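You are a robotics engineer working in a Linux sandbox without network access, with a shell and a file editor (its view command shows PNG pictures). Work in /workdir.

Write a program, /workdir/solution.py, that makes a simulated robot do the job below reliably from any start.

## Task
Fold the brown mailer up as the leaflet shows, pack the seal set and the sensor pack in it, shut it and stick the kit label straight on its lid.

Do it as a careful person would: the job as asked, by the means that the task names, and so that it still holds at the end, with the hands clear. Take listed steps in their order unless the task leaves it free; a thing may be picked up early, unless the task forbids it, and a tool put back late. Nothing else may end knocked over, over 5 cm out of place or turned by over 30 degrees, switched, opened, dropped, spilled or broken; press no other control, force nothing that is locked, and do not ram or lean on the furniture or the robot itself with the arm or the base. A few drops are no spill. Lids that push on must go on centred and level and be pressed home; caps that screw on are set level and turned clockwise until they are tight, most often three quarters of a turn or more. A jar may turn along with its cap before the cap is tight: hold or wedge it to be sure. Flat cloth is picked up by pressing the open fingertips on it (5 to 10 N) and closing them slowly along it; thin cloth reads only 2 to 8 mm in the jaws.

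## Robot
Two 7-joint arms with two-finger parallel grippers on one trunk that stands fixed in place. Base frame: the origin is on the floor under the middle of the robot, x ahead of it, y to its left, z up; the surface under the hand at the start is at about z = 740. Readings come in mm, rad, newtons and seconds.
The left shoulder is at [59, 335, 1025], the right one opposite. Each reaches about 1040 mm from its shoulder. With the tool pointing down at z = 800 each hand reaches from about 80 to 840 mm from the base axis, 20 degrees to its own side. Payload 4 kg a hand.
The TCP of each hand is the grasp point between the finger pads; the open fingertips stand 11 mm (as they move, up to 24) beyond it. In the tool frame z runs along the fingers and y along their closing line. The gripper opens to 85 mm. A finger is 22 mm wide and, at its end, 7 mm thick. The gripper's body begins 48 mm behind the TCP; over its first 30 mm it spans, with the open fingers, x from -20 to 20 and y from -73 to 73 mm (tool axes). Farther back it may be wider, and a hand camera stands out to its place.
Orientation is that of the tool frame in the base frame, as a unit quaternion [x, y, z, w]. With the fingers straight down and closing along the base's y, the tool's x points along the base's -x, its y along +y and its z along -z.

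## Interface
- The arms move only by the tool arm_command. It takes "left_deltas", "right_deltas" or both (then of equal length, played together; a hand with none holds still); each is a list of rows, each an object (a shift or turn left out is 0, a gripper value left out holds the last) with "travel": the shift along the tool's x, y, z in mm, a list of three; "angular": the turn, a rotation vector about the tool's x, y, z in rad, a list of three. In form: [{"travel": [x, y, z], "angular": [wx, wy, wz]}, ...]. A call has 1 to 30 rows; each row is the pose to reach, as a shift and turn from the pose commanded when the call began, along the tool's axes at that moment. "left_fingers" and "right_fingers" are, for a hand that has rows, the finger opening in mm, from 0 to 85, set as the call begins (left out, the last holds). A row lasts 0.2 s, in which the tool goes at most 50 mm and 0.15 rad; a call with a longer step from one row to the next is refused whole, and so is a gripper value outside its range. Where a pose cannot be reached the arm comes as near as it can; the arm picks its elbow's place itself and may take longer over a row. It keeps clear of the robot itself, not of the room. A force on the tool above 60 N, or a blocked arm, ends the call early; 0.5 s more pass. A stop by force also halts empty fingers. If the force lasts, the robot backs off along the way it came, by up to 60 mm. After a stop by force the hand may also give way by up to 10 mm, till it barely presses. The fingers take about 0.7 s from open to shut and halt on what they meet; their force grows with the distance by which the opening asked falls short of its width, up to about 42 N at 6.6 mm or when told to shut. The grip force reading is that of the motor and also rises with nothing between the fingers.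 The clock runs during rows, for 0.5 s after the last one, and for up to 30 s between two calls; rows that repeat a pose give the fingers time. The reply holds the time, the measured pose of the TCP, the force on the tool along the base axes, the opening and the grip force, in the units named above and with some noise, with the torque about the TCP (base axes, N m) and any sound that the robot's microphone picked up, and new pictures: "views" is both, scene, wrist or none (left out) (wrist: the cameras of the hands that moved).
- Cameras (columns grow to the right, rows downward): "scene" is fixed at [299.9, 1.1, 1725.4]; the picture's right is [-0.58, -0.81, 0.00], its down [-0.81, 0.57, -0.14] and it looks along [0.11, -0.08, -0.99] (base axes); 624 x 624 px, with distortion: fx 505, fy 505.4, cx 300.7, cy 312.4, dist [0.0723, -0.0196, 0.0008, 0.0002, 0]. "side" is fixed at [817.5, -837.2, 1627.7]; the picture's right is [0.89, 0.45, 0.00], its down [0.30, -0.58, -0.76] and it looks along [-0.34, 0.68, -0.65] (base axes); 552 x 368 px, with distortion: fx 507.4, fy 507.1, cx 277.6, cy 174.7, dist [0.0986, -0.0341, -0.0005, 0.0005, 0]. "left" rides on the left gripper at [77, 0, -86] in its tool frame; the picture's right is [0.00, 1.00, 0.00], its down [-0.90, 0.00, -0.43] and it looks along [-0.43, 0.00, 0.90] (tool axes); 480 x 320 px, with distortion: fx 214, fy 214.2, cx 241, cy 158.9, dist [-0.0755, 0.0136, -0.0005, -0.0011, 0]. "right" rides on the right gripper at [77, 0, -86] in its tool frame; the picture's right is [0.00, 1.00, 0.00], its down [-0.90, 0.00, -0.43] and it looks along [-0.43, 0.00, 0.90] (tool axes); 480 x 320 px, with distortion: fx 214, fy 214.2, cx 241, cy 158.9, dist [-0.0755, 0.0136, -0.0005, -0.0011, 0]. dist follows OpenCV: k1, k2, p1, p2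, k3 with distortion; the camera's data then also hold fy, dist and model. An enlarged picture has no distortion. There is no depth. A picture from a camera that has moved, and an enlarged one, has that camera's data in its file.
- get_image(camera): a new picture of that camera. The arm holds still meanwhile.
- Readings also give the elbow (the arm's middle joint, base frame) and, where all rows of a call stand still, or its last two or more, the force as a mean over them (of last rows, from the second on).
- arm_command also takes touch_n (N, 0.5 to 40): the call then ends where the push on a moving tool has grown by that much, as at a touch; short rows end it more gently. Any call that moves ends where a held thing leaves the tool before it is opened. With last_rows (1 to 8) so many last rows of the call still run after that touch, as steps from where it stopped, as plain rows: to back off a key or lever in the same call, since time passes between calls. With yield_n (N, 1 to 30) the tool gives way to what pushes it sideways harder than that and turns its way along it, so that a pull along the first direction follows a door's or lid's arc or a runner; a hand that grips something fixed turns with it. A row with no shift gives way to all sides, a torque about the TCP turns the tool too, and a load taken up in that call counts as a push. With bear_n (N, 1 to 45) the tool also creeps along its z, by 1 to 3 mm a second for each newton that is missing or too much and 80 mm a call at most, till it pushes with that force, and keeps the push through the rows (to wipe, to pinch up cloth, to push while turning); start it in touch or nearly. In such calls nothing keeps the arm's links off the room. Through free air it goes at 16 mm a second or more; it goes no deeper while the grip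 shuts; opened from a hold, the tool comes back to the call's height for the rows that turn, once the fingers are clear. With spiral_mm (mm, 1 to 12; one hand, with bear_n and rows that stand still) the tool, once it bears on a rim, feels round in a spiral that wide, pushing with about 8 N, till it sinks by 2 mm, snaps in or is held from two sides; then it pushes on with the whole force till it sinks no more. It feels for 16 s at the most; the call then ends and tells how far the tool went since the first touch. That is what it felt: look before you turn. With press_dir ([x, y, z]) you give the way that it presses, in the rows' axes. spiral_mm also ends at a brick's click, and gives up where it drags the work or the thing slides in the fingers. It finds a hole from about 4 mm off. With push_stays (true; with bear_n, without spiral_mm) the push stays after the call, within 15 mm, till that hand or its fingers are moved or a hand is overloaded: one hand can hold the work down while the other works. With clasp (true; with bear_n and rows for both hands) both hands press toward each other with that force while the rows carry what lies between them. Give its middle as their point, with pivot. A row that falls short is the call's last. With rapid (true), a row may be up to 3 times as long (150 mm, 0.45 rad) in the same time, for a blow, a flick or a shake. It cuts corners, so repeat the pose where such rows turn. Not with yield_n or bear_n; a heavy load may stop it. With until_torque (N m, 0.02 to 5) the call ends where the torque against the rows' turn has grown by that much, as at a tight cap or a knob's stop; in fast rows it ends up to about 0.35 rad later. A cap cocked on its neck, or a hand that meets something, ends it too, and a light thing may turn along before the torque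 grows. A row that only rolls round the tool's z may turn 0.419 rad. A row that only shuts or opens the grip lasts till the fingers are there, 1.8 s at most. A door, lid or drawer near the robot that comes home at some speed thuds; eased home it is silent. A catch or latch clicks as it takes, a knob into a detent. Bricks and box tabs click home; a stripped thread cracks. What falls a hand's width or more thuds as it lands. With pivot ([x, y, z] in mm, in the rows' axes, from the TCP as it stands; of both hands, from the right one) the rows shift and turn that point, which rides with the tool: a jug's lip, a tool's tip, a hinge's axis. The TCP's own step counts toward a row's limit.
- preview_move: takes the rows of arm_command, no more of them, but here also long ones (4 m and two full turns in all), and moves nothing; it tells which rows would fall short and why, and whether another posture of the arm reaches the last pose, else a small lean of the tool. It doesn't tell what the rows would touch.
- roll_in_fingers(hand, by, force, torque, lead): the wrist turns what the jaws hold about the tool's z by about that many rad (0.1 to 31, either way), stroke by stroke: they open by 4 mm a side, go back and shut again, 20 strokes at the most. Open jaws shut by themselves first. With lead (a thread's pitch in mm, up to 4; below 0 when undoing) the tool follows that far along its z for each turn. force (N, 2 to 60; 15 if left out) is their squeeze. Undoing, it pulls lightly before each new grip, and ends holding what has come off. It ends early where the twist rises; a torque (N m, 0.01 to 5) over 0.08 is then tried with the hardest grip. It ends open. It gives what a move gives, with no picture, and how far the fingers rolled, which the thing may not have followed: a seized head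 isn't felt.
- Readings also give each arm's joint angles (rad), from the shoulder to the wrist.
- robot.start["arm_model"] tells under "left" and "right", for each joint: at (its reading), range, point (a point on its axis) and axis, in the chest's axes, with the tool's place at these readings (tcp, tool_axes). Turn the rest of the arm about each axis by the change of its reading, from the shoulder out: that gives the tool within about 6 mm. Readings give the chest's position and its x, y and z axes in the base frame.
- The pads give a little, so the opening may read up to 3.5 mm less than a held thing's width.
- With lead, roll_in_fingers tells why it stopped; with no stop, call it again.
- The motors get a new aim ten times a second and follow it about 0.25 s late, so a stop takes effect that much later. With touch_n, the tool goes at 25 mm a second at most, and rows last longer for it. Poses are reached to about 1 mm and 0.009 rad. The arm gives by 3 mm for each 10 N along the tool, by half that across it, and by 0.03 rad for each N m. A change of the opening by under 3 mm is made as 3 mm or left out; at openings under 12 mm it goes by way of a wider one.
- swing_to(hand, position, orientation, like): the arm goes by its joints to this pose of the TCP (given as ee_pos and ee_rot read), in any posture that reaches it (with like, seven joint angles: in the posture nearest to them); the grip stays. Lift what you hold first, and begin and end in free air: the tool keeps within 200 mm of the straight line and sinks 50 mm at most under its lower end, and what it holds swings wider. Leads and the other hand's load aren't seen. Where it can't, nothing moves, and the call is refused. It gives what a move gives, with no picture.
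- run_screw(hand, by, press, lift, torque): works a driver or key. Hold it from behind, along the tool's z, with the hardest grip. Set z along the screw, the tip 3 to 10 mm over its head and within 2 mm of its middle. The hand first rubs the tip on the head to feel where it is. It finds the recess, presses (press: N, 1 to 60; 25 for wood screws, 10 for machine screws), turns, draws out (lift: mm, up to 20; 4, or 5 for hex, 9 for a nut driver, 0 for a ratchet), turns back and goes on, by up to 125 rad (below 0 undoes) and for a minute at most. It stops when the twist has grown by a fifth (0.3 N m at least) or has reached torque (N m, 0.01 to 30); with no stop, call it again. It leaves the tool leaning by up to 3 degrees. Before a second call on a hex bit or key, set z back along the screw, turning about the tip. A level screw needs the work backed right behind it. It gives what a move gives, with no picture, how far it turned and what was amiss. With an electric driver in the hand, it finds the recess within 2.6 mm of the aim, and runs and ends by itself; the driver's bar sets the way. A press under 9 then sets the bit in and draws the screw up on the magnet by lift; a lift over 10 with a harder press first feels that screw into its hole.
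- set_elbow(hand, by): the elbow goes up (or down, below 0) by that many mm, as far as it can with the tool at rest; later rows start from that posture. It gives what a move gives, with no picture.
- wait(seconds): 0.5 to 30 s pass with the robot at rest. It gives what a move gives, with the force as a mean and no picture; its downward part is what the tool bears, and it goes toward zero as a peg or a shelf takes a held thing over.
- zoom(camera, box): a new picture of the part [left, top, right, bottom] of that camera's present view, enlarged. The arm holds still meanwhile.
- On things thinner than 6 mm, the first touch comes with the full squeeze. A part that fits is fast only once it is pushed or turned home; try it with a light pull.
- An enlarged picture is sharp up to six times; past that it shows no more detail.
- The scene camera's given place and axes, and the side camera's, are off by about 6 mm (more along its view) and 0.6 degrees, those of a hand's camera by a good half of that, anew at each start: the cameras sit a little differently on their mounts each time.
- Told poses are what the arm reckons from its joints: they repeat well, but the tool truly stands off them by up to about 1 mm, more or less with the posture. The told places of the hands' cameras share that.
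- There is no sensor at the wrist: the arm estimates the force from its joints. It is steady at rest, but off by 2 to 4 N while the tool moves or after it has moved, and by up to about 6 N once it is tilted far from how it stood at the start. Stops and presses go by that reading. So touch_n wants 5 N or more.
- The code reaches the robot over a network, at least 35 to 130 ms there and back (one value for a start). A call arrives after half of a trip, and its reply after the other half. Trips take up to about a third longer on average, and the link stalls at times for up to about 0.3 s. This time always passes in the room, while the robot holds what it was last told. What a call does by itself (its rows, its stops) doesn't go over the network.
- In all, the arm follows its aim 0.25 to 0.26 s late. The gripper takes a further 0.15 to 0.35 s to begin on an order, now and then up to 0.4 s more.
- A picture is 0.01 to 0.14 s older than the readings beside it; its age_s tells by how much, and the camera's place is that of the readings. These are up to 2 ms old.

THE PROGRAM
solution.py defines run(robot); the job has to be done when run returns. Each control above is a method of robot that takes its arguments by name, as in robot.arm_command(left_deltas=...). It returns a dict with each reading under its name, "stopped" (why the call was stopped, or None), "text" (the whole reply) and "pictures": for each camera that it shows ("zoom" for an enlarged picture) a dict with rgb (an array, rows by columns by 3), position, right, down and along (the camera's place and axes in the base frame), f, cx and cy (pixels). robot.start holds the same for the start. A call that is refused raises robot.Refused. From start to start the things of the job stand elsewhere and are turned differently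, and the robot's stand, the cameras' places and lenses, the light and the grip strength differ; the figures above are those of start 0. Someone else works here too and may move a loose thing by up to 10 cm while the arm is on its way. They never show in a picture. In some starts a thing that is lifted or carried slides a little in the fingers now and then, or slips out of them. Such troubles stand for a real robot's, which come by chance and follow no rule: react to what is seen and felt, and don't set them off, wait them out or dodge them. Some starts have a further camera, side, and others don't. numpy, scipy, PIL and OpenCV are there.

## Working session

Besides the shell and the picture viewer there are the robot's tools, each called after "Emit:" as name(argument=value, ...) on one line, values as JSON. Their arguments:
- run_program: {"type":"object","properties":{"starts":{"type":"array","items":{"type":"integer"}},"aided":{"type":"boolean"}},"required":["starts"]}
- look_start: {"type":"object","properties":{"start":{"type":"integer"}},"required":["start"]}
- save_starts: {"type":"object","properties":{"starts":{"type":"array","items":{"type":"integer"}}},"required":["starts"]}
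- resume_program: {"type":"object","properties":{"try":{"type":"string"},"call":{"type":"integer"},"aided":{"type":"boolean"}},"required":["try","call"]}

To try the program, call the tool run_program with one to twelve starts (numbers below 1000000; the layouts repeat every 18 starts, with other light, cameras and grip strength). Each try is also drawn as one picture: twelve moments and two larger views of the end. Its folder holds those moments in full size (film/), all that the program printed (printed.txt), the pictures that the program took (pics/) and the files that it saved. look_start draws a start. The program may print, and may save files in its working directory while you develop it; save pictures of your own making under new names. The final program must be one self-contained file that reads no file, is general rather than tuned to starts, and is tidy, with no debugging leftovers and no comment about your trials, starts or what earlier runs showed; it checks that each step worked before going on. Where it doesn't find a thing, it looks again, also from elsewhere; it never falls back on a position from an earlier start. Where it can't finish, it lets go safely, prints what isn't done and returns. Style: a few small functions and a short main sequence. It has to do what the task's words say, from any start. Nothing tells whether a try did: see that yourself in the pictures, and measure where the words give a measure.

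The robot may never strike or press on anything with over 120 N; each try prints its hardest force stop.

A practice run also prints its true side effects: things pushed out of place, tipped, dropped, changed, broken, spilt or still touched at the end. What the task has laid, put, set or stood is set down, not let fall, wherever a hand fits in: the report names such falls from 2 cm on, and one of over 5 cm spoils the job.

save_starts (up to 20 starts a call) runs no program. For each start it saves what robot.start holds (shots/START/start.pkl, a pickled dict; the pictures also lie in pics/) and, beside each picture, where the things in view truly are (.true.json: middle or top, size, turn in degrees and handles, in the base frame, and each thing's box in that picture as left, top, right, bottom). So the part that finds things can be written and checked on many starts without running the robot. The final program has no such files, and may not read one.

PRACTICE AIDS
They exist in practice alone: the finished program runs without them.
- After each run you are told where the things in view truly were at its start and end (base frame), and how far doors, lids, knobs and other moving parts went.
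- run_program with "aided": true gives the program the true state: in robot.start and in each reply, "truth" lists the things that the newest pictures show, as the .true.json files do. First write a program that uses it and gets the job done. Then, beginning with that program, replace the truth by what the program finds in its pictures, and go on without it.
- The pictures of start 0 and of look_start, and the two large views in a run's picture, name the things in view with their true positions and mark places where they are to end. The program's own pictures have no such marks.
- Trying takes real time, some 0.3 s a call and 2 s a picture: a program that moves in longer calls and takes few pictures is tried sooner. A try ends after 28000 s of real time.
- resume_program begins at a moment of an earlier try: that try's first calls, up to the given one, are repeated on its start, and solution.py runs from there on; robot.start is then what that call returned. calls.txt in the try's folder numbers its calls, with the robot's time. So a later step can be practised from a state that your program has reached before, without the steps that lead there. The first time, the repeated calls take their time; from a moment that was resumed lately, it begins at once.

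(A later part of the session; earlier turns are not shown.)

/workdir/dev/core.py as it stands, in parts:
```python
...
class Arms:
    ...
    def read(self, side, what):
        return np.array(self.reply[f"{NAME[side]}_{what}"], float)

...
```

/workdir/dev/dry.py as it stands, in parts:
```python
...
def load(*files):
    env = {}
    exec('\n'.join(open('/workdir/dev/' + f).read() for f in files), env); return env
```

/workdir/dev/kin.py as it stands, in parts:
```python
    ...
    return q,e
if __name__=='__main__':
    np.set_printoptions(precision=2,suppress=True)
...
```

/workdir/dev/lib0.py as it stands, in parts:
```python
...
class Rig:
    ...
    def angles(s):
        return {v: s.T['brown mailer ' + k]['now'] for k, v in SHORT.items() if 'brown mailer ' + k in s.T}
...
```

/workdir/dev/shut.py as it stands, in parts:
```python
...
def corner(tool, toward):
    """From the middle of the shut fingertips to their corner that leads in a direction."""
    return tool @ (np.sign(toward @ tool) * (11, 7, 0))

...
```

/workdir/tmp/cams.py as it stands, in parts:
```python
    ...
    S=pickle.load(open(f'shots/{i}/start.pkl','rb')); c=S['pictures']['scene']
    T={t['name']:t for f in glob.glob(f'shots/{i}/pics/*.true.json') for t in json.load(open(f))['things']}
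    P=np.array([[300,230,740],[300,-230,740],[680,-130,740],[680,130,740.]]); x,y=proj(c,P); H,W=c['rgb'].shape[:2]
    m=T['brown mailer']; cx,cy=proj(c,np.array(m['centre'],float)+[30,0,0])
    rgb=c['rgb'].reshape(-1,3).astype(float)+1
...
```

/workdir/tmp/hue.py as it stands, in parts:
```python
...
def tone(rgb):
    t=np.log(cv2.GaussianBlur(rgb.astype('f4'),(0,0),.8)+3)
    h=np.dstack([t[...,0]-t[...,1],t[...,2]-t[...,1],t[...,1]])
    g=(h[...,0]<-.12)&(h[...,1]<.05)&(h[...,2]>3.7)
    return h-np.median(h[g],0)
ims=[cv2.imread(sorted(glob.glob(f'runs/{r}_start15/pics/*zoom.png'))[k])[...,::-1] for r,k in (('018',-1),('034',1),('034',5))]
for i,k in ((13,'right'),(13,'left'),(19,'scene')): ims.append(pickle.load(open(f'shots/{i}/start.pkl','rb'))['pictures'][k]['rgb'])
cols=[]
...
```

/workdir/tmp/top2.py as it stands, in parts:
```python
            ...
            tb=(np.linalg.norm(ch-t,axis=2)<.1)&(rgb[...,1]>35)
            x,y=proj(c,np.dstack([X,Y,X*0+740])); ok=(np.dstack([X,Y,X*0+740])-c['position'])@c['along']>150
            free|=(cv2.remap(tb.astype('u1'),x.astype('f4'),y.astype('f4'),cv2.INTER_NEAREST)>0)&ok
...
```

View /workdir/tmp/a.png

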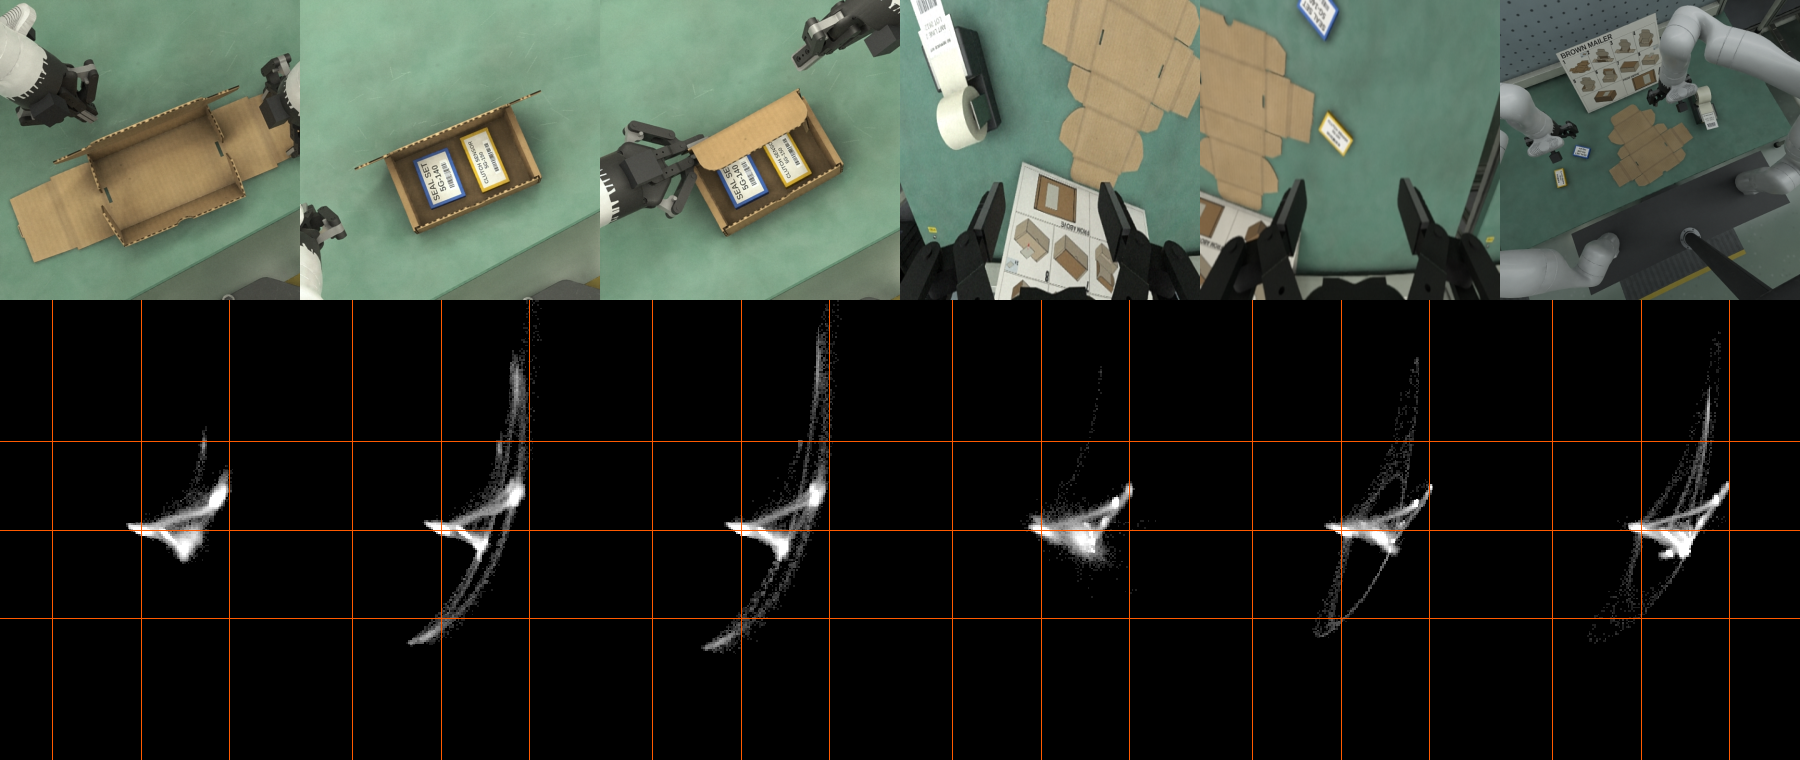

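```bash
cd /workdir; mkdir -p dev/p; cat > dev/p/a_core.py <<'E'
"""Folds the brown mailer, packs the seal set and the sensor pack, shuts it and sticks the kit label on.

Lengths are in mm and angles in degrees. The mailer's frame has its origin under the middle of
the base panel, u to the right, v toward the lid and z up.
"""
import re

import cv2
import numpy as np
from scipy.ndimage import distance_transform_edt
from scipy.optimize import least_squares
from scipy.spatial.transform import Rotation

TABLE = 740.0
CARD = 2.8
LEFT, RIGHT = -1, 1
NAME = {LEFT: "left", RIGHT: "right"}
U, V, UP = np.eye(3)


class Failed(Exception):
    """A step could not be done."""


# ---------------------------------------------------------------- geometry

def vec(*parts):
    return np.array(parts, float)


def sin(degrees):
    return np.sin(np.radians(degrees))


def cos(degrees):
    return np.cos(np.radians(degrees))


def wrap(degrees, period=360):
    return (degrees + period / 2) % period - period / 2


def turn(axis, degrees):
    return Rotation.from_rotvec(axis * np.radians(degrees)).as_matrix()


def steps(first, last, step):
    return np.linspace(first, last, int(np.ceil(abs(last - first) / step)) + 1)


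def arc(hinge, outward, radius, angle):
    return hinge + radius * (outward * cos(angle) + UP * sin(angle))


def finger_reach(opening):
    """How far the fingertips stand beyond the TCP."""
    return np.sqrt(57.5 ** 2 - (opening / 2 - 5.5) ** 2) - 33


def attitude(side, heading=0, out=0, back=0):
    """Tool axes for a hand that points down. heading turns the camera from the lid's side
    outward; out and back lean the wrist outward and toward the lid."""
    down = np.array([V, U, -UP]).T
    return turn(U, -back) @ turn(V, side * out) @ turn(UP, -side * heading) @ down


def lowest(tool, opening=0):
    """How far the lowest corner of the fingertips is under their middle."""
    return 11 * abs(tool[2, 0]) + (opening / 2 + 7) * abs(tool[2, 1])


class Frame:
    """A frame on the table: x, y and the direction of its u axis."""

    def __init__(self, x, y, yaw=-90):
        self.x, self.y, self.yaw = x, y, yaw
        self.origin = vec(x, y, TABLE)
        self.axes = turn(UP, yaw)

    def world(self, points):
        return self.origin + np.asarray(points, float) @ self.axes.T

    def local(self, points):
        return (np.asarray(points, float) - self.origin) @ self.axes

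    def shifted(self, by, turned=0):
        return Frame(*self.world(by)[:2], self.yaw + turned)

    def distance(self, other):
        return np.hypot(self.x - other.x, self.y - other.y)

    def pose(self, point, tool, opening=0, finger=None):
        """The TCP pose that puts the middle of the fingertips at a point or, with a direction
        given as finger, the inner tip edge of the finger on that side."""
        offset = vec(0, 0, finger_reach(opening))
        if finger is not None:
            offset[1] = np.sign(tool[:, 1] @ finger) * opening / 2
        return self.world(point - tool @ offset), self.axes @ tool


E
cat > dev/p/b_shapes.py <<'E'
# ---------------------------------------------------------------- shapes of the things

def rectangle(half_width, length, first=0):
    return [(-half_width, first), (half_width, first), (half_width, length), (-half_width, length)]


def slab(outline, bottom, top):
    """The corners of a convex body with an outline in u and v."""
    return np.array([(u, v, z) for u, v in outline for z in (bottom, top)], float)


EAR = [(2, 0), (2, 42.5), (6, 46.5), (38, 46.5), (53, 21), (54.5, 0)]
WING = [(0.5, 0), (5.5, 16), (12, 25), (19.5, 32), (36.5, 44), (44, 47.5), (74.5, 47.5), (92, 0)]
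TUCK = [(-72, 0), (72, 0), (72, 30), (65, 44), (50, 50), (-50, 50), (-65, 44), (-72, 30)]

# name: (parent, direction from the parent, distance of the crease, outline along and from the crease)
PANELS = {"front": ("base", -V, 51.5, rectangle(85, 56)), "back": ("base", V, 51.5, rectangle(85, 57)),
          "lid": ("back", V, 57, rectangle(77, 99.7)), "tuck": ("lid", V, 99.7, TUCK)}
for hand, name in NAME.items():
    PANELS.update({f"{name} front ear": ("front", hand * U, 85, EAR), f"{name} back ear": ("back", hand * U, 85, EAR),
                   f"{name} wing": ("lid", hand * U, 77, WING),
                   f"{name} outer": ("base", hand * U, 88, rectangle(52.5, 57)),
                   f"{name} top": (f"{name} outer", V, 57, rectangle(48, 7)),
                   f"{name} inner": (f"{name} top", V, 7, [(-48, 0), (48, 0), (45.5, 54.5), (-45.5, 54.5)])})


def mailer_shape(folds):
    """The mailer's panels as convex bodies, with its creases folded by these angles."""
    placed = {"base": (UP * CARD / 2, np.eye(3))}
    bodies = [slab(rectangle(88, 51.5, -51.5), 0, CARD)]
    for name, (parent, outward, distance, outline) in PANELS.items():
        origin, axes = placed[parent]
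        c, s = cos(folds.get(name, 0)), sin(folds.get(name, 0))
        origin = origin + axes @ outward * distance
        axes = axes @ np.array([abs(outward[[1, 0, 2]]), c * outward + s * UP, c * UP - s * outward]).T
        placed[name] = origin, axes
        bodies.append(origin + slab(outline, -CARD / 2, CARD / 2) @ axes.T)
    return bodies


E
cat > dev/p/c_view.py <<'E'
# ---------------------------------------------------------------- seeing

def ramp(value, zero, one):
    return np.clip((value - zero) / (one - zero), 0, 1)


def sort_colours(rgb):
    """How much each pixel looks like each kind of surface, judged against the table's green."""
    red, green, blue = cv2.split(np.log(cv2.GaussianBlur(rgb.astype(np.float32), (0, 0), 0.7) + 3))
    table = (red - green < -0.12) & (blue - green < 0.05) & (green > 3.7)
    if not table.any():
        raise Failed("the table is not in view")
    warm, cool, light = (tone - np.median(tone[table]) for tone in (red - green, blue - green, green))
    return {"table": ramp(warm, 0.22, 0.1) * ramp(abs(cool), 0.25, 0.12) * ramp(light, -0.75, -0.5),
            "card": ramp(warm - cool, 0.27, 0.45) * ramp(cool, -0.6, -0.42) * ramp(light, -1.6, -1.3),
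            "blue": ramp(cool - warm, 0.15, 0.45),
            "yellow": ramp(cool, -0.35, -0.6),
            "white": ramp(warm, 0.08, 0.16) * ramp(warm - cool, 0.45, 0.3) * ramp(light, 0.1, 0.35)}


class View:
    """A picture laid out flat, as seen from above, on a level square of this radius about a point."""

    def __init__(self, picture, eye, axes, centre, radius, cell):
        self.eye, self.axes, self.level, self.cell = eye, axes, centre[2], cell
        ticks = np.arange(-radius, radius, cell)
        self.corner = centre[:2] - radius
        grid = centre + np.dstack([*np.meshgrid(ticks, ticks), np.zeros((len(ticks),) * 2)])
        rays = ((grid - eye) @ axes).reshape(-1, 3)
        x, y = rays[:, :2].T / np.maximum(rays[:, 2], 1)
        k1, k2, p1, p2, k3 = picture.get("dist", np.zeros(5))
        r2 = np.minimum(x * x + y * y, 3)
        bend = 1 + r2 * (k1 + r2 * (k2 + r2 * k3))
        column = picture["cx"] + picture["f"] * (x * bend + 2 * p1 * x * y + p2 * (r2 + 2 * x * x))
        row = picture["cy"] + picture.get("fy", picture["f"]) * (y * bend + 2 * p2 * x * y + p1 * (r2 + 2 * y * y))
        maps = [m.reshape(grid.shape[:2]).astype(np.float32) for m in (column, row)]
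        self.seen = {kind: cv2.remap(share, *maps, cv2.INTER_LINEAR)
                     for kind, share in sort_colours(picture["rgb"]).items()}

    def contrast(self, kind):
        """Positive on that kind of surface, negative on what it may lie on and zero on the rest."""
        return self.seen[kind] - self.seen["table"] - (kind != "card") * self.seen["card"]

    def outlines(self, frame, bodies):
        """The outline of each convex body in the view, in x and y."""
        for body in bodies:
            rays = frame.world(body) - self.eye
            flat = self.eye[:2] + rays[:, :2] * (self.level - self.eye[2]) / rays[:, 2:]
            yield flat[cv2.convexHull(flat.astype(np.float32), returnPoints=False)[:, 0]]

    def paint(self, frame, bodies):
        mask = np.zeros_like(self.seen["table"])
        for outline in self.outlines(frame, bodies):
            cv2.fillConvexPoly(mask, np.int32((outline - self.corner) / self.cell * 16), 1, shift=4)
        return mask

    def share(self, kind, frame, bodies):
        """The part of a thing's outline that is filled with that kind of surface."""
        mask = self.paint(frame, bodies)
        return (self.seen[kind] * mask).sum() / max(mask.sum(), 1)

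    def search(self, kind, bodies, yaws):
        """Where in the view a thing stands out best from a rim round it."""
        middle = self.corner + len(self.seen["table"]) * self.cell / 2
        shrink = lambda image: cv2.resize(image, None, fx=1 / 2, fy=1 / 2, interpolation=cv2.INTER_AREA)
        contrast, best = shrink(self.contrast(kind)), (-np.inf, None)
        for yaw in yaws:
            inside = self.paint(Frame(*middle, yaw), bodies)
            wider = cv2.dilate(inside, cv2.getStructuringElement(cv2.MORPH_ELLIPSE, (int(10 / self.cell) * 2 + 1,) * 2))
            pattern = shrink(2 * inside - wider)
            x, y, width, height = cv2.boundingRect(np.uint8(pattern != 0))
            _, score, _, at = cv2.minMaxLoc(cv2.matchTemplate(contrast, pattern[y:y + height, x:x + width], cv2.TM_CCORR))
            if score > best[0]:
                best = score, Frame(*(middle + (vec(*at) - (x, y)) * 2 * self.cell), yaw)
        return best[1]

    def edges(self, kind, frame, bodies, within):
        """Points near a thing's outline at which its surface borders on the background."""
        contrast, near = self.contrast(kind), np.ones((int(3 / self.cell) * 2 + 3,) * 2)
        inside = np.uint8(contrast > 0.05)
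        border = (inside > cv2.erode(inside, np.ones((2, 2)))) | (inside < cv2.dilate(inside, np.ones((2, 2))))
        border &= (cv2.dilate(contrast, near) > 0.6) & (cv2.erode(contrast, near) < -0.6)
        points = self.corner + (np.argwhere(border)[:, ::-1] - 0.5) * self.cell
        points = points[::len(points) // 600 + 1]
        return points[abs(self.gaps(points, frame, bodies)) < within]

    def gaps(self, points, frame, bodies):
        """How far each point lies outside a thing's outline."""
        gaps = []
        for outline in self.outlines(frame, bodies):
            normals = (np.roll(outline, -1, 0) - outline) @ [[0, -1], [1, 0]]
            normals /= np.linalg.norm(normals, axis=1, keepdims=True) + 1e-9
            gaps.append((points @ normals.T - (outline * normals).sum(1)).max(1))
        return np.min(gaps, 0)


def solve(misses, spreads):
    """The small changes, each about as wide as its spread, that best explain the misses (mm)."""
    changes = np.zeros(len(spreads))
    for tolerance in (4, 1):
        def residuals(trial):
            miss = misses(trial * spreads) / tolerance
            return np.r_[np.sign(miss) * np.sqrt(np.log1p(miss ** 2)), trial]
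        changes = least_squares(residuals, changes, diff_step=None, x_scale=1.0, ftol=1e-4, max_nfev=15).x
    return changes * spreads


E
cat > tmp/v1.py <<'E'
import pickle,json,glob,time,sys
exec(''.join(open('/workdir/dev/p/'+f).read() for f in ('a_core.py','b_shapes.py','c_view.py')))
np.set_printoptions(precision=1,suppress=True,linewidth=200)
def mk(p,centre,radius,cell): return View(p,np.array(p['position']),np.array([p['right'],p['down'],p['along']]).T,centre,radius,cell)
def fit(view,kind,frame,bodies):
    pts=view.edges(kind,frame,bodies,12)
    d=solve(lambda d:view.gaps(pts,frame.shifted((d[0],d[1],0),d[2]),bodies),vec(10,10,5))
    f=frame.shifted((d[0],d[1],0),d[2]); return f,pts,view.gaps(pts,f,bodies)
if __name__=='__main__':
  for i in range(36):
    S=pickle.load(open(f'shots/{i}/start.pkl','rb')); T={t['name']:t for f in glob.glob(f'shots/{i}/pics/*.true.json') for t in json.load(open(f))['things']}
    t0=time.time(); v=mk(S['pictures']['scene'],vec(480,0,TABLE),600,2.5); B=mailer_shape({})
    f=v.search('card',B,range(0,360,5)); t1=time.time(); f2,pts,g=fit(v,'card',f,B); m=T['brown mailer']
    print(i,vec(f2.x-m['centre'][0],f2.y-m['centre'][1],wrap(f2.yaw-m['yaw'])),'moved',vec(f2.x-f.x,f2.y-f.y,f2.yaw-f.yaw),len(pts),f'{np.median(abs(g)):.2f} {np.median(g):.2f} card {v.share("card",f2,B):.2f} table {v.share("table",f2,B):.3f} t {t1-t0:.1f} {time.time()-t1:.1f}')
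E
python3 tmp/v1.py
```

```text
0 [5.3 6.9 0. ] moved [-1.7 -1.1  2. ] 378 2.60 2.45 card 0.99 table 0.002 t 0.2 0.1
1 [ 4.9 -1.4 -0.1] moved [ 1.9 -1.4  0.9] 375 1.53 1.52 card 0.99 table 0.003 t 0.2 0.1
2 [ 2.3 -2.1  0. ] moved [-0.7  0.9 -1. ] 389 1.13 0.89 card 0.98 table 0.005 t 0.2 0.0
3 [ -1.2 -10.    0.8] moved [-1.2  4.  -2.2] 374 0.81 -0.06 card 0.97 table 0.012 t 0.2 0.1
4 [ 6.  -0.3  0.3] moved [-3.  -1.3  2.3] 384 1.13 0.97 card 0.98 table 0.005 t 0.2 0.1
5 [8.6 3.8 0.5] moved [ 3.6  1.8 -2.5] 586 1.75 1.51 card 0.94 table 0.003 t 0.2 0.1
6 [-5.4  6.7 -0.3] moved [-1.4 -2.3 -0.3] 334 1.30 1.25 card 0.97 table 0.003 t 0.2 0.1
7 [-18.2  -5.8  -0.3] moved [-1.2  0.2  0.7] 355 0.94 0.25 card 0.97 table 0.010 t 0.1 0.0
8 [-3.2  1.  -0.5] moved [ 2.8 -0.   0.5] 298 2.36 2.04 card 0.99 table 0.004 t 0.1 0.1
9 [-2.4 -1.5  0.1] moved [-1.4 -1.5  2.1] 352 1.69 1.52 card 0.99 table 0.004 t 0.1 0.1
10 [6.4 4.2 0.1] moved [ 0.4 -1.8  2.1] 377 1.01 0.80 card 0.98 table 0.006 t 0.1 0.0
11 [13.   8.7 -0.5] moved [-1.  -2.3 -0.5] 407 2.87 2.84 card 0.99 table 0.003 t 0.1 0.1
12 [10.4  4.9  0.2] moved [ 1.4 -0.1  0.2] 355 1.08 0.90 card 0.96 table 0.005 t 0.1 0.0
13 [-0.4 -6.8 -0.1] moved [ 0.6  1.2 -1.1] 290 1.03 0.68 card 0.88 table 0.005 t 0.1 0.0
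14 [3.5 0.6 0.6] moved [-0.5 -3.4  1.6] 395 1.26 -1.13 card 0.95 table 0.025 t 0.1 0.0
15 [ 0.7 -6.4 -0.3] moved [ 2.7  0.6 -2.3] 350 1.01 0.68 card 0.94 table 0.005 t 0.1 0.0
16 [ 6.6 -3.6  0.6] moved [ 1.6  1.4 -1.4] 353 1.94 1.86 card 0.98 table 0.003 t 0.1 0.1
17 [-1.   1.3  0.8] moved [ 2.  -3.7  1.8] 357 1.87 1.83 card 0.95 table 0.003 t 0.1 0.1
18 [-5.2  6.3 -0.4] moved [-2.2 -1.7  1.6] 383 0.92 0.38 card 0.97 table 0.008 t 0.1 0.0
19 [ 1.8 -9.3 -0.7] moved [3.8 0.7 0.3] 375 2.27 2.12 card 0.99 table 0.003 t 0.2 0.1
20 [ 6.2  8.6 -0.2] moved [-1.8  1.6 -1.2] 389 2.04 1.97 card 0.99 table 0.003 t 0.2 0.1
21 [4.8 3.7 0.7] moved [-0.2  2.7 -2.3] 348 0.88 0.34 card 0.97 table 0.007 t 0.1 0.0
22 [-1.9 -0.6 -0.3] moved [-0.9 -1.6  1.7] 383 1.92 1.83 card 0.98 table 0.003 t 0.2 0.1
23 [-7.5 -8.4  0.5] moved [ 2.5  4.6 -2.5] 331 0.96 0.53 card 0.98 table 0.005 t 0.1 0.0
24 [10.4 -8.1 -0.8] moved [-0.6 -2.1 -0.8] 355 1.56 1.50 card 0.97 table 0.002 t 0.1 0.0
25 [-1.9  1.8 -0.1] moved [ 0.1 -2.2  0.9] 366 2.12 2.10 card 0.99 table 0.003 t 0.1 0.1
26 [ 10.1 -10.8  -0.1] moved [ 1.1 -1.8  0.9] 295 0.81 0.48 card 0.97 table 0.005 t 0.1 0.0
27 [-1.7 -8.5 -0.1] moved [-0.7 -3.5  1.9] 343 2.05 1.99 card 0.99 table 0.003 t 0.1 0.1
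28 [-3.2  0.1 -0.6] moved [ 0.8 -0.9  1.4] 384 0.94 0.40 card 0.97 table 0.007 t 0.1 0.0
29 [ 4.9 -1.5  0.1] moved [ 0.9 -2.5  0.1] 244 0.93 0.12 card 0.67 table 0.006 t 0.1 0.0
30 [ 4.5 -2.6 -0. ] moved [ 0.5  2.4 -0. ] 376 0.93 0.71 card 0.98 table 0.006 t 0.2 0.0
31 [ 4.  -3.9 -0.3] moved [-0.   4.1 -1.3] 349 2.14 2.07 card 0.98 table 0.003 t 0.1 0.1
32 [  8.3 -12.8   0.4] moved [-0.7 -1.8  1.4] 400 1.66 1.51 card 0.98 table 0.004 t 0.1 0.1
33 [6.6 4.8 1. ] moved [ 3.6  1.8 -1. ] 365 2.65 2.64 card 0.96 table 0.003 t 0.2 0.1
34 [ 7.4 11.7 -0.8] moved [-2.6 -3.3  2.2] 264 1.77 1.38 card 0.85 table 0.004 t 0.2 0.1
35 [-0.8 -5.6 -0.2] moved [ 2.2 -0.6  0.8] 350 0.97 0.53 card 0.95 table 0.006 t 0.1 0.0
```

```bash
cd /workdir; ls runs/016_start15/pics | head -12; cat > tmp/v2.py <<'E'
exec(open('/workdir/tmp/v1.py').read().split("if __name__")[0])
def load(path):
    p=json.load(open(path+'.json')); p['rgb']=cv2.imread(path+'.png')[...,::-1]; return p
def flat_rgb(p,v):
    n=len(v.seen['table']); t=np.arange(n)*v.cell; G=np.dstack([*np.meshgrid(v.corner[0]+t,v.corner[1]+t),np.full((n,n),v.level)])
    r=((G-v.eye)@v.axes); x,y=r[...,0]/r[...,2],r[...,1]/r[...,2]; k=p.get('dist',[0]*5); r2=x*x+y*y; b=1+r2*(k[0]+r2*k[1])
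    return cv2.remap(p['rgb'][...,::-1].copy(),(p['cx']+p['f']*x*b).astype('f4'),(p['cy']+p.get('fy',p['f'])*y*b).astype('f4'),1)
def draw(p,v,f,B,pts=(),k=2):
    im=cv2.resize(flat_rgb(p,v),None,fx=k,fy=k,interpolation=cv2.INTER_CUBIC); px=lambda q:((q-v.corner)/v.cell+.5)*k-.5
    for o in v.outlines(f,B): cv2.polylines(im,[np.int32(px(o)*16)],True,(255,255,0),1,cv2.LINE_AA,4)
    for q in pts: cv2.circle(im,tuple(np.int32(px(q)*16)),16,(0,0,255),-1,cv2.LINE_AA,4)
    return im[::-1,::-1].transpose(1,0,2).copy()
if __name__=='__main__':
    p=load(sorted(glob.glob('runs/016_start15/pics/*zoom.png'))[2][:-4]); B=mailer_shape({})
    v=mk(p,vec(450,10,TABLE),225,0.7); f=v.search('card',B,range(-120,-60,4)); f,pts,g=fit(v,'card',f,B); print(f.x,f.y,f.yaw,np.median(g),np.median(abs(g)))
    cv2.imwrite('tmp/a.png',draw(p,v,f,B,pts)[60:-60])
E
python3 tmp/v2.py
```

```text
000_left.json
000_left.png
000_right.json
000_right.png
000_scene.json
000_scene.png
000_side.json
000_side.png
011_scene.json
011_scene.png
012_zoom.json
012_zoom.png
408.3440327170532 9.843627440128701 -95.64741345847926 0.40037980492746783 0.6475876448209306
```

View /workdir/tmp/a.png

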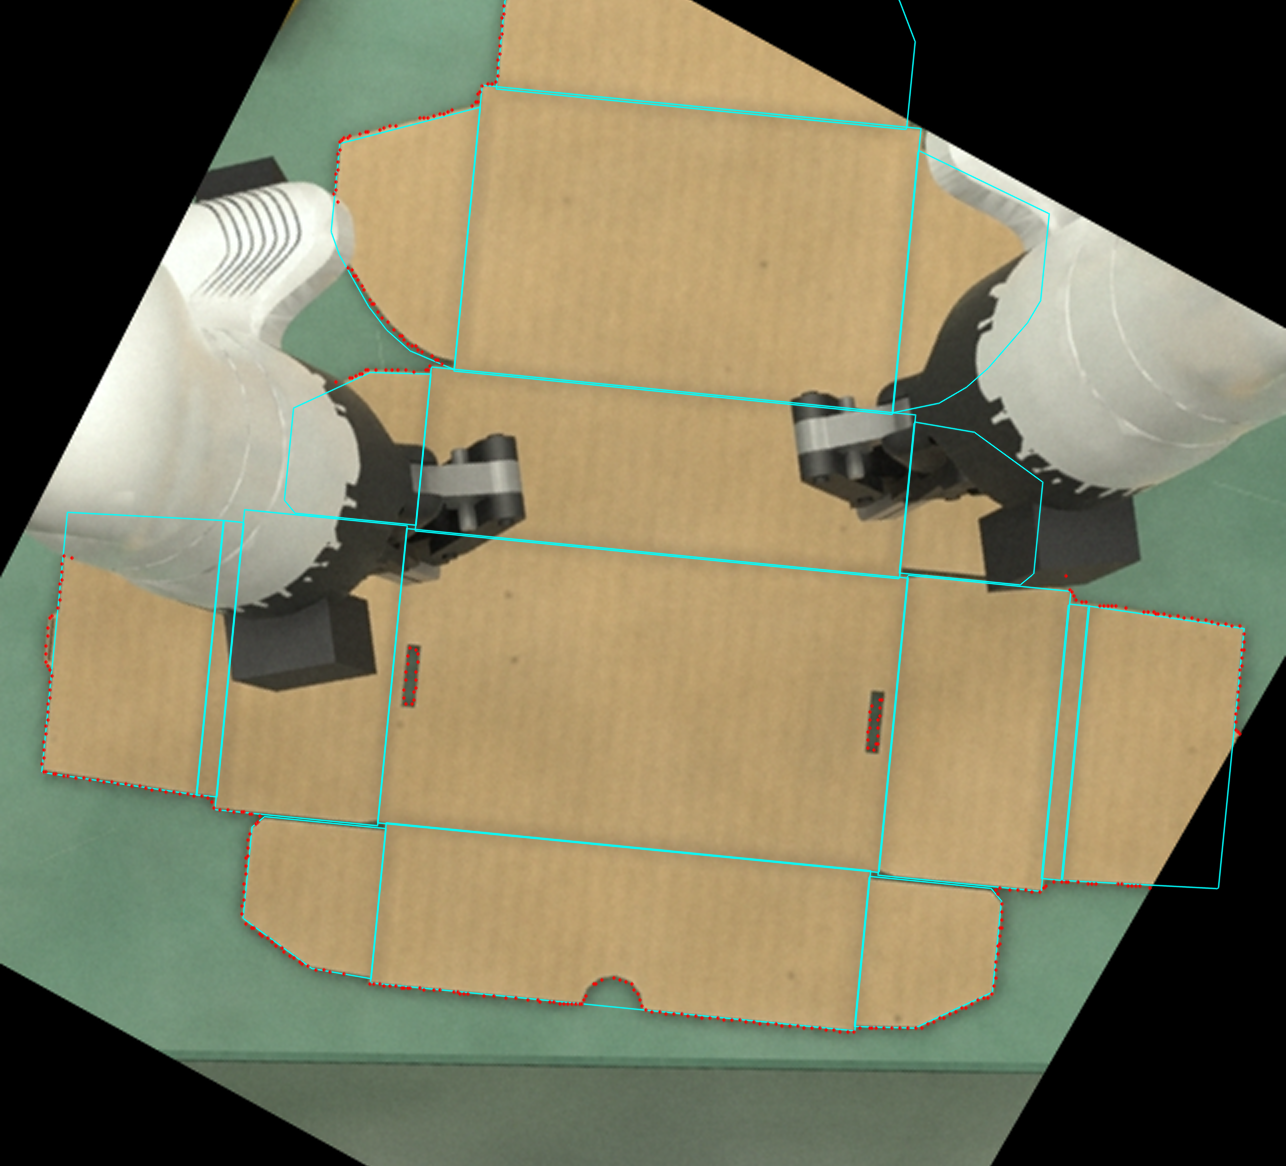

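```bash
cd /workdir; cat > tmp/v3.py <<'E'
exec(open('/workdir/tmp/v2.py').read().split("if __name__")[0])
def shot(i):
    S=pickle.load(open(f'/workdir/shots/{i}/start.pkl','rb')); T={t['name']:t for f in glob.glob(f'/workdir/shots/{i}/pics/*.true.json') for t in json.load(open(f))['things']}
    return S,T
if __name__=='__main__':
    B=mailer_shape({}); P=[]
    for i in range(36):
        S,T=shot(i); m=T['brown mailer']
        for cam in ('left','right'):
            f=Frame(*m['centre'][:2],m['yaw']); v=mk(S['pictures'][cam],f.world((0,60,0)),240,1)
            if v.share('card',f,B)<.75: continue
            pts=v.edges('card',f,B,12); c=pts.mean(0)
            warp=lambda d:pts+(pts-c)*d[3]+(pts-c)*((pts-c)@d[5:7])[:,None]
            d=solve(lambda d:v.gaps(warp(d),f.shifted((d[0],d[1],0),d[2]),B)-d[4],vec(10,10,3,.02,1,2e-5,2e-5)); f=f.shifted((d[0],d[1],0),d[2])
            q=f.local(np.c_[warp(d),np.full(len(pts),TABLE)]); g=v.gaps(warp(d),f,B)-d[4]; P.append(np.c_[abs(q[:,0]),q[:,1],g]); print(i,cam,round(d[4],1),end='; ')
    P=np.vstack(P); print()
    for lo in range(108,262,5):
        s=P[(P[:,1]>=lo)&(P[:,1]<lo+5)&(abs(P[:,2])<6)&(P[:,0]>40)]
        if len(s): print(f'v{lo+2.5} u{np.median(s[:,0]):.0f} {np.median(s[:,2]):+.1f}',end=' | ')
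    ims=[]
    for i,cam in ((1,'right'),(7,'right'),(13,'right'),(17,'right'),(1,'scene'),(7,'scene'),(13,'scene'),(28,'scene')):
        S,T=shot(i); l=T['kit label']; f=Frame(*l['centre'][:2],l['yaw']); p=S['pictures'][cam]; v=mk(p,f.world((0,50,75)),130,1)
        a=draw(p,v,f,[slab(rectangle(26,36,-36),75,75)],k=1); b=(np.dstack([v.seen['white'],v.seen['table'],v.seen['card']])*255).astype('u1')[::-1,::-1].transpose(1,0,2)
        ims.append(np.vstack([a,b]))
    cv2.imwrite('tmp/a.png',np.hstack(ims))
E
python3 tmp/v3.py
```

```text
Traceback (most recent call last):
  File "/workdir/tmp/v3.py", line 1, in <module>
    exec(open('/workdir/tmp/v2.py').read().split("if __name__")[0])
    ~~~~^^^^^^^^^^^^^^^^^^^^^^^^^^^^^^^^^^^^^^^^^^^^^^^^^^^^^^^^^^^
  File "<string>", line 1
    exec(open('/workdir/tmp/v1.py').read().split("
                                                 ^
SyntaxError: unterminated string literal (detected at line 1)
```

View /workdir/tmp/a.png

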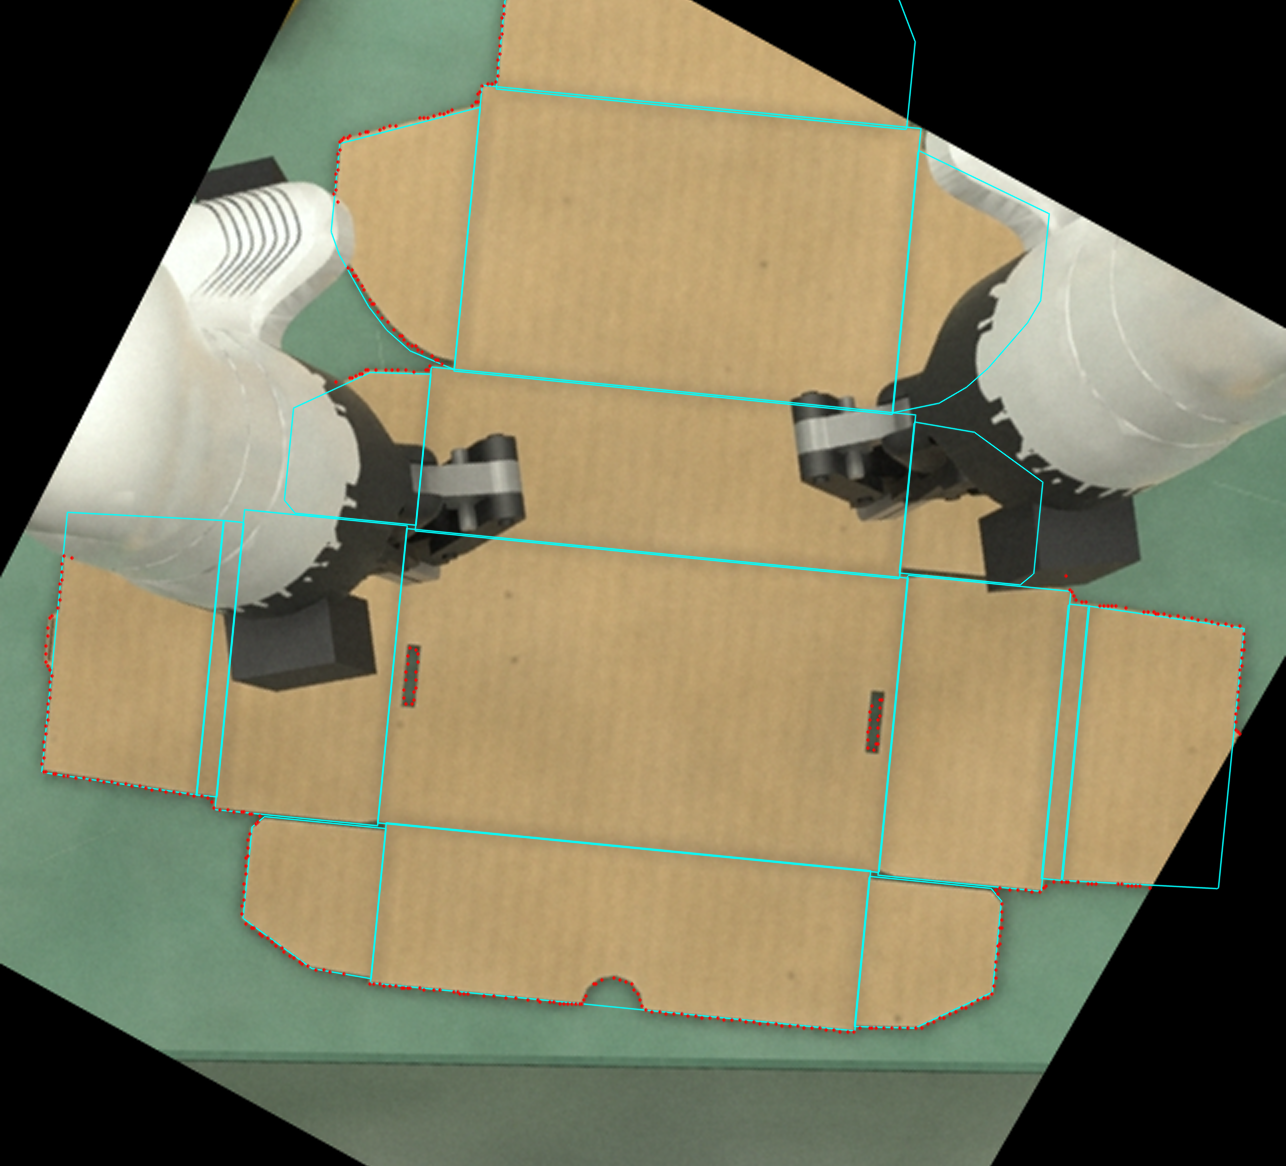

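```bash
cd /workdir; cat > dev/off.py <<'E'
"""Offline helpers: exec this."""
import pickle,json,glob,time,sys,os
exec(''.join(open(f).read() for f in sorted(glob.glob('/workdir/dev/p/*.py'))))
np.set_printoptions(precision=1,suppress=True,linewidth=200)
def mk(p,centre,radius,cell): return View(p,np.array(p['position']),np.array([p['right'],p['down'],p['along']]).T,centre,radius,cell)
def load(path):
    p=json.load(open(path+'.json')); p['rgb']=cv2.imread(path+'.png')[...,::-1].copy(); return p
def flat_rgb(p,v):
    n=len(v.seen['table']); t=np.arange(n)*v.cell; G=np.dstack([*np.meshgrid(v.corner[0]+t,v.corner[1]+t),np.full((n,n),v.level)])
    r=((G-v.eye)@v.axes); x,y=r[...,0]/r[...,2],r[...,1]/r[...,2]; k=p.get('dist',[0]*5); r2=x*x+y*y; b=1+r2*(k[0]+r2*k[1])
    return cv2.remap(p['rgb'][...,::-1].copy(),(p['cx']+p['f']*x*b).astype('f4'),(p['cy']+p.get('fy',p['f'])*y*b).astype('f4'),1)
def upright(im): return im[::-1,::-1].swapaxes(0,1).copy()
def draw(p,v,f,B,pts=(),k=1):
    im=cv2.resize(flat_rgb(p,v),None,fx=k,fy=k,interpolation=cv2.INTER_CUBIC); px=lambda q:((q-v.corner)/v.cell+.5)*k-.5
    for o in v.outlines(f,B): cv2.polylines(im,[np.int32(px(o)*16)],True,(255,255,0),1,cv2.LINE_AA,4)
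    for q in pts: cv2.circle(im,tuple(np.int32(px(q)*16)),12,(0,0,255),-1,cv2.LINE_AA,4)
    return upright(im)
def shot(i):
    S=pickle.load(open(f'/workdir/shots/{i}/start.pkl','rb')); T={t['name']:t for f in glob.glob(f'/workdir/shots/{i}/pics/*.true.json') for t in json.load(open(f))['things']}
    return S,T
def sheet(ims,cols,path='/workdir/tmp/a.png'):
    ims=list(ims)+[ims[0]*0]*(-len(ims)%cols); cv2.imwrite(path,np.vstack([np.hstack(ims[k:k+cols]) for k in range(0,len(ims),cols)]))
E
python3 - <<'E'
s=open('/workdir/tmp/v3.py').read().split("if __name__=='__main__':\n")[1]
import textwrap
open('/workdir/tmp/v3.py','w').write("exec(open('/workdir/dev/off.py').read())\n"+textwrap.dedent(s))
E
rm tmp/a.png; python3 tmp/v3.py
```

```text
3 left 0.1; 3 right 0.5; 4 left 0.1; 4 right 0.2; 5 left 0.2; 5 right -0.1; 6 left 0.1; 6 right 0.5; 7 right 0.5; 9 left 0.2; 9 right 0.3; 10 left 0.4; 10 right 0.3; 11 left 0.2; 12 right 0.5; 13 left -0.0; 13 right -0.1; 14 right 0.0; 15 left 0.0; 15 right 0.3; 16 left 0.2; 16 right 0.3; 17 right 0.2; 19 left 0.2; 19 right 0.4; 20 right 0.6; 22 left 0.0; 22 right 0.2; 23 left -0.1; 24 right 0.1; 25 left 0.5; 26 left 0.3; 27 left -0.0; 27 right 0.0; 28 left -0.1; 28 right 0.2; 29 left 0.1; 29 right 0.4; 30 left 0.4; 31 left -0.0; 31 right 0.1; 32 right 0.0; 33 left 0.0; 33 right 0.2; 34 left -0.1; 34 right 0.3; 35 left 0.2; 
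v110.5 u88 +0.5 | v115.5 u94 -0.7 | v120.5 u101 -1.0 | v125.5 u107 -0.9 | v130.5 u111 -0.7 | v135.5 u115 -0.4 | v140.5 u118 -0.4 | v145.5 u122 -0.5 | v150.5 u124 -0.4 | v155.5 u126 -0.1 | v160.5 u126 +0.3 | v165.5 u126 +0.2 | v170.5 u126 +0.1 | v175.5 u126 +0.3 | v180.5 u125 -0.2 | v185.5 u122 +0.1 | v190.5 u111 +0.3 | v195.5 u97 +0.2 | v200.5 u84 +0.3 | v205.5 u78 +0.1 | v210.5 u75 +0.2 | v215.5 u74 +0.5 | v220.5 u74 +0.3 | v225.5 u73 +0.4 | v230.5 u73 +0.5 | v235.5 u73 +0.2 | v240.5 u73 +0.1 | v245.5 u71 +0.9 | v250.5 u68 +0.6 | v255.5 u62 +0.1 | v260.5 u49 -0.2 | 
```

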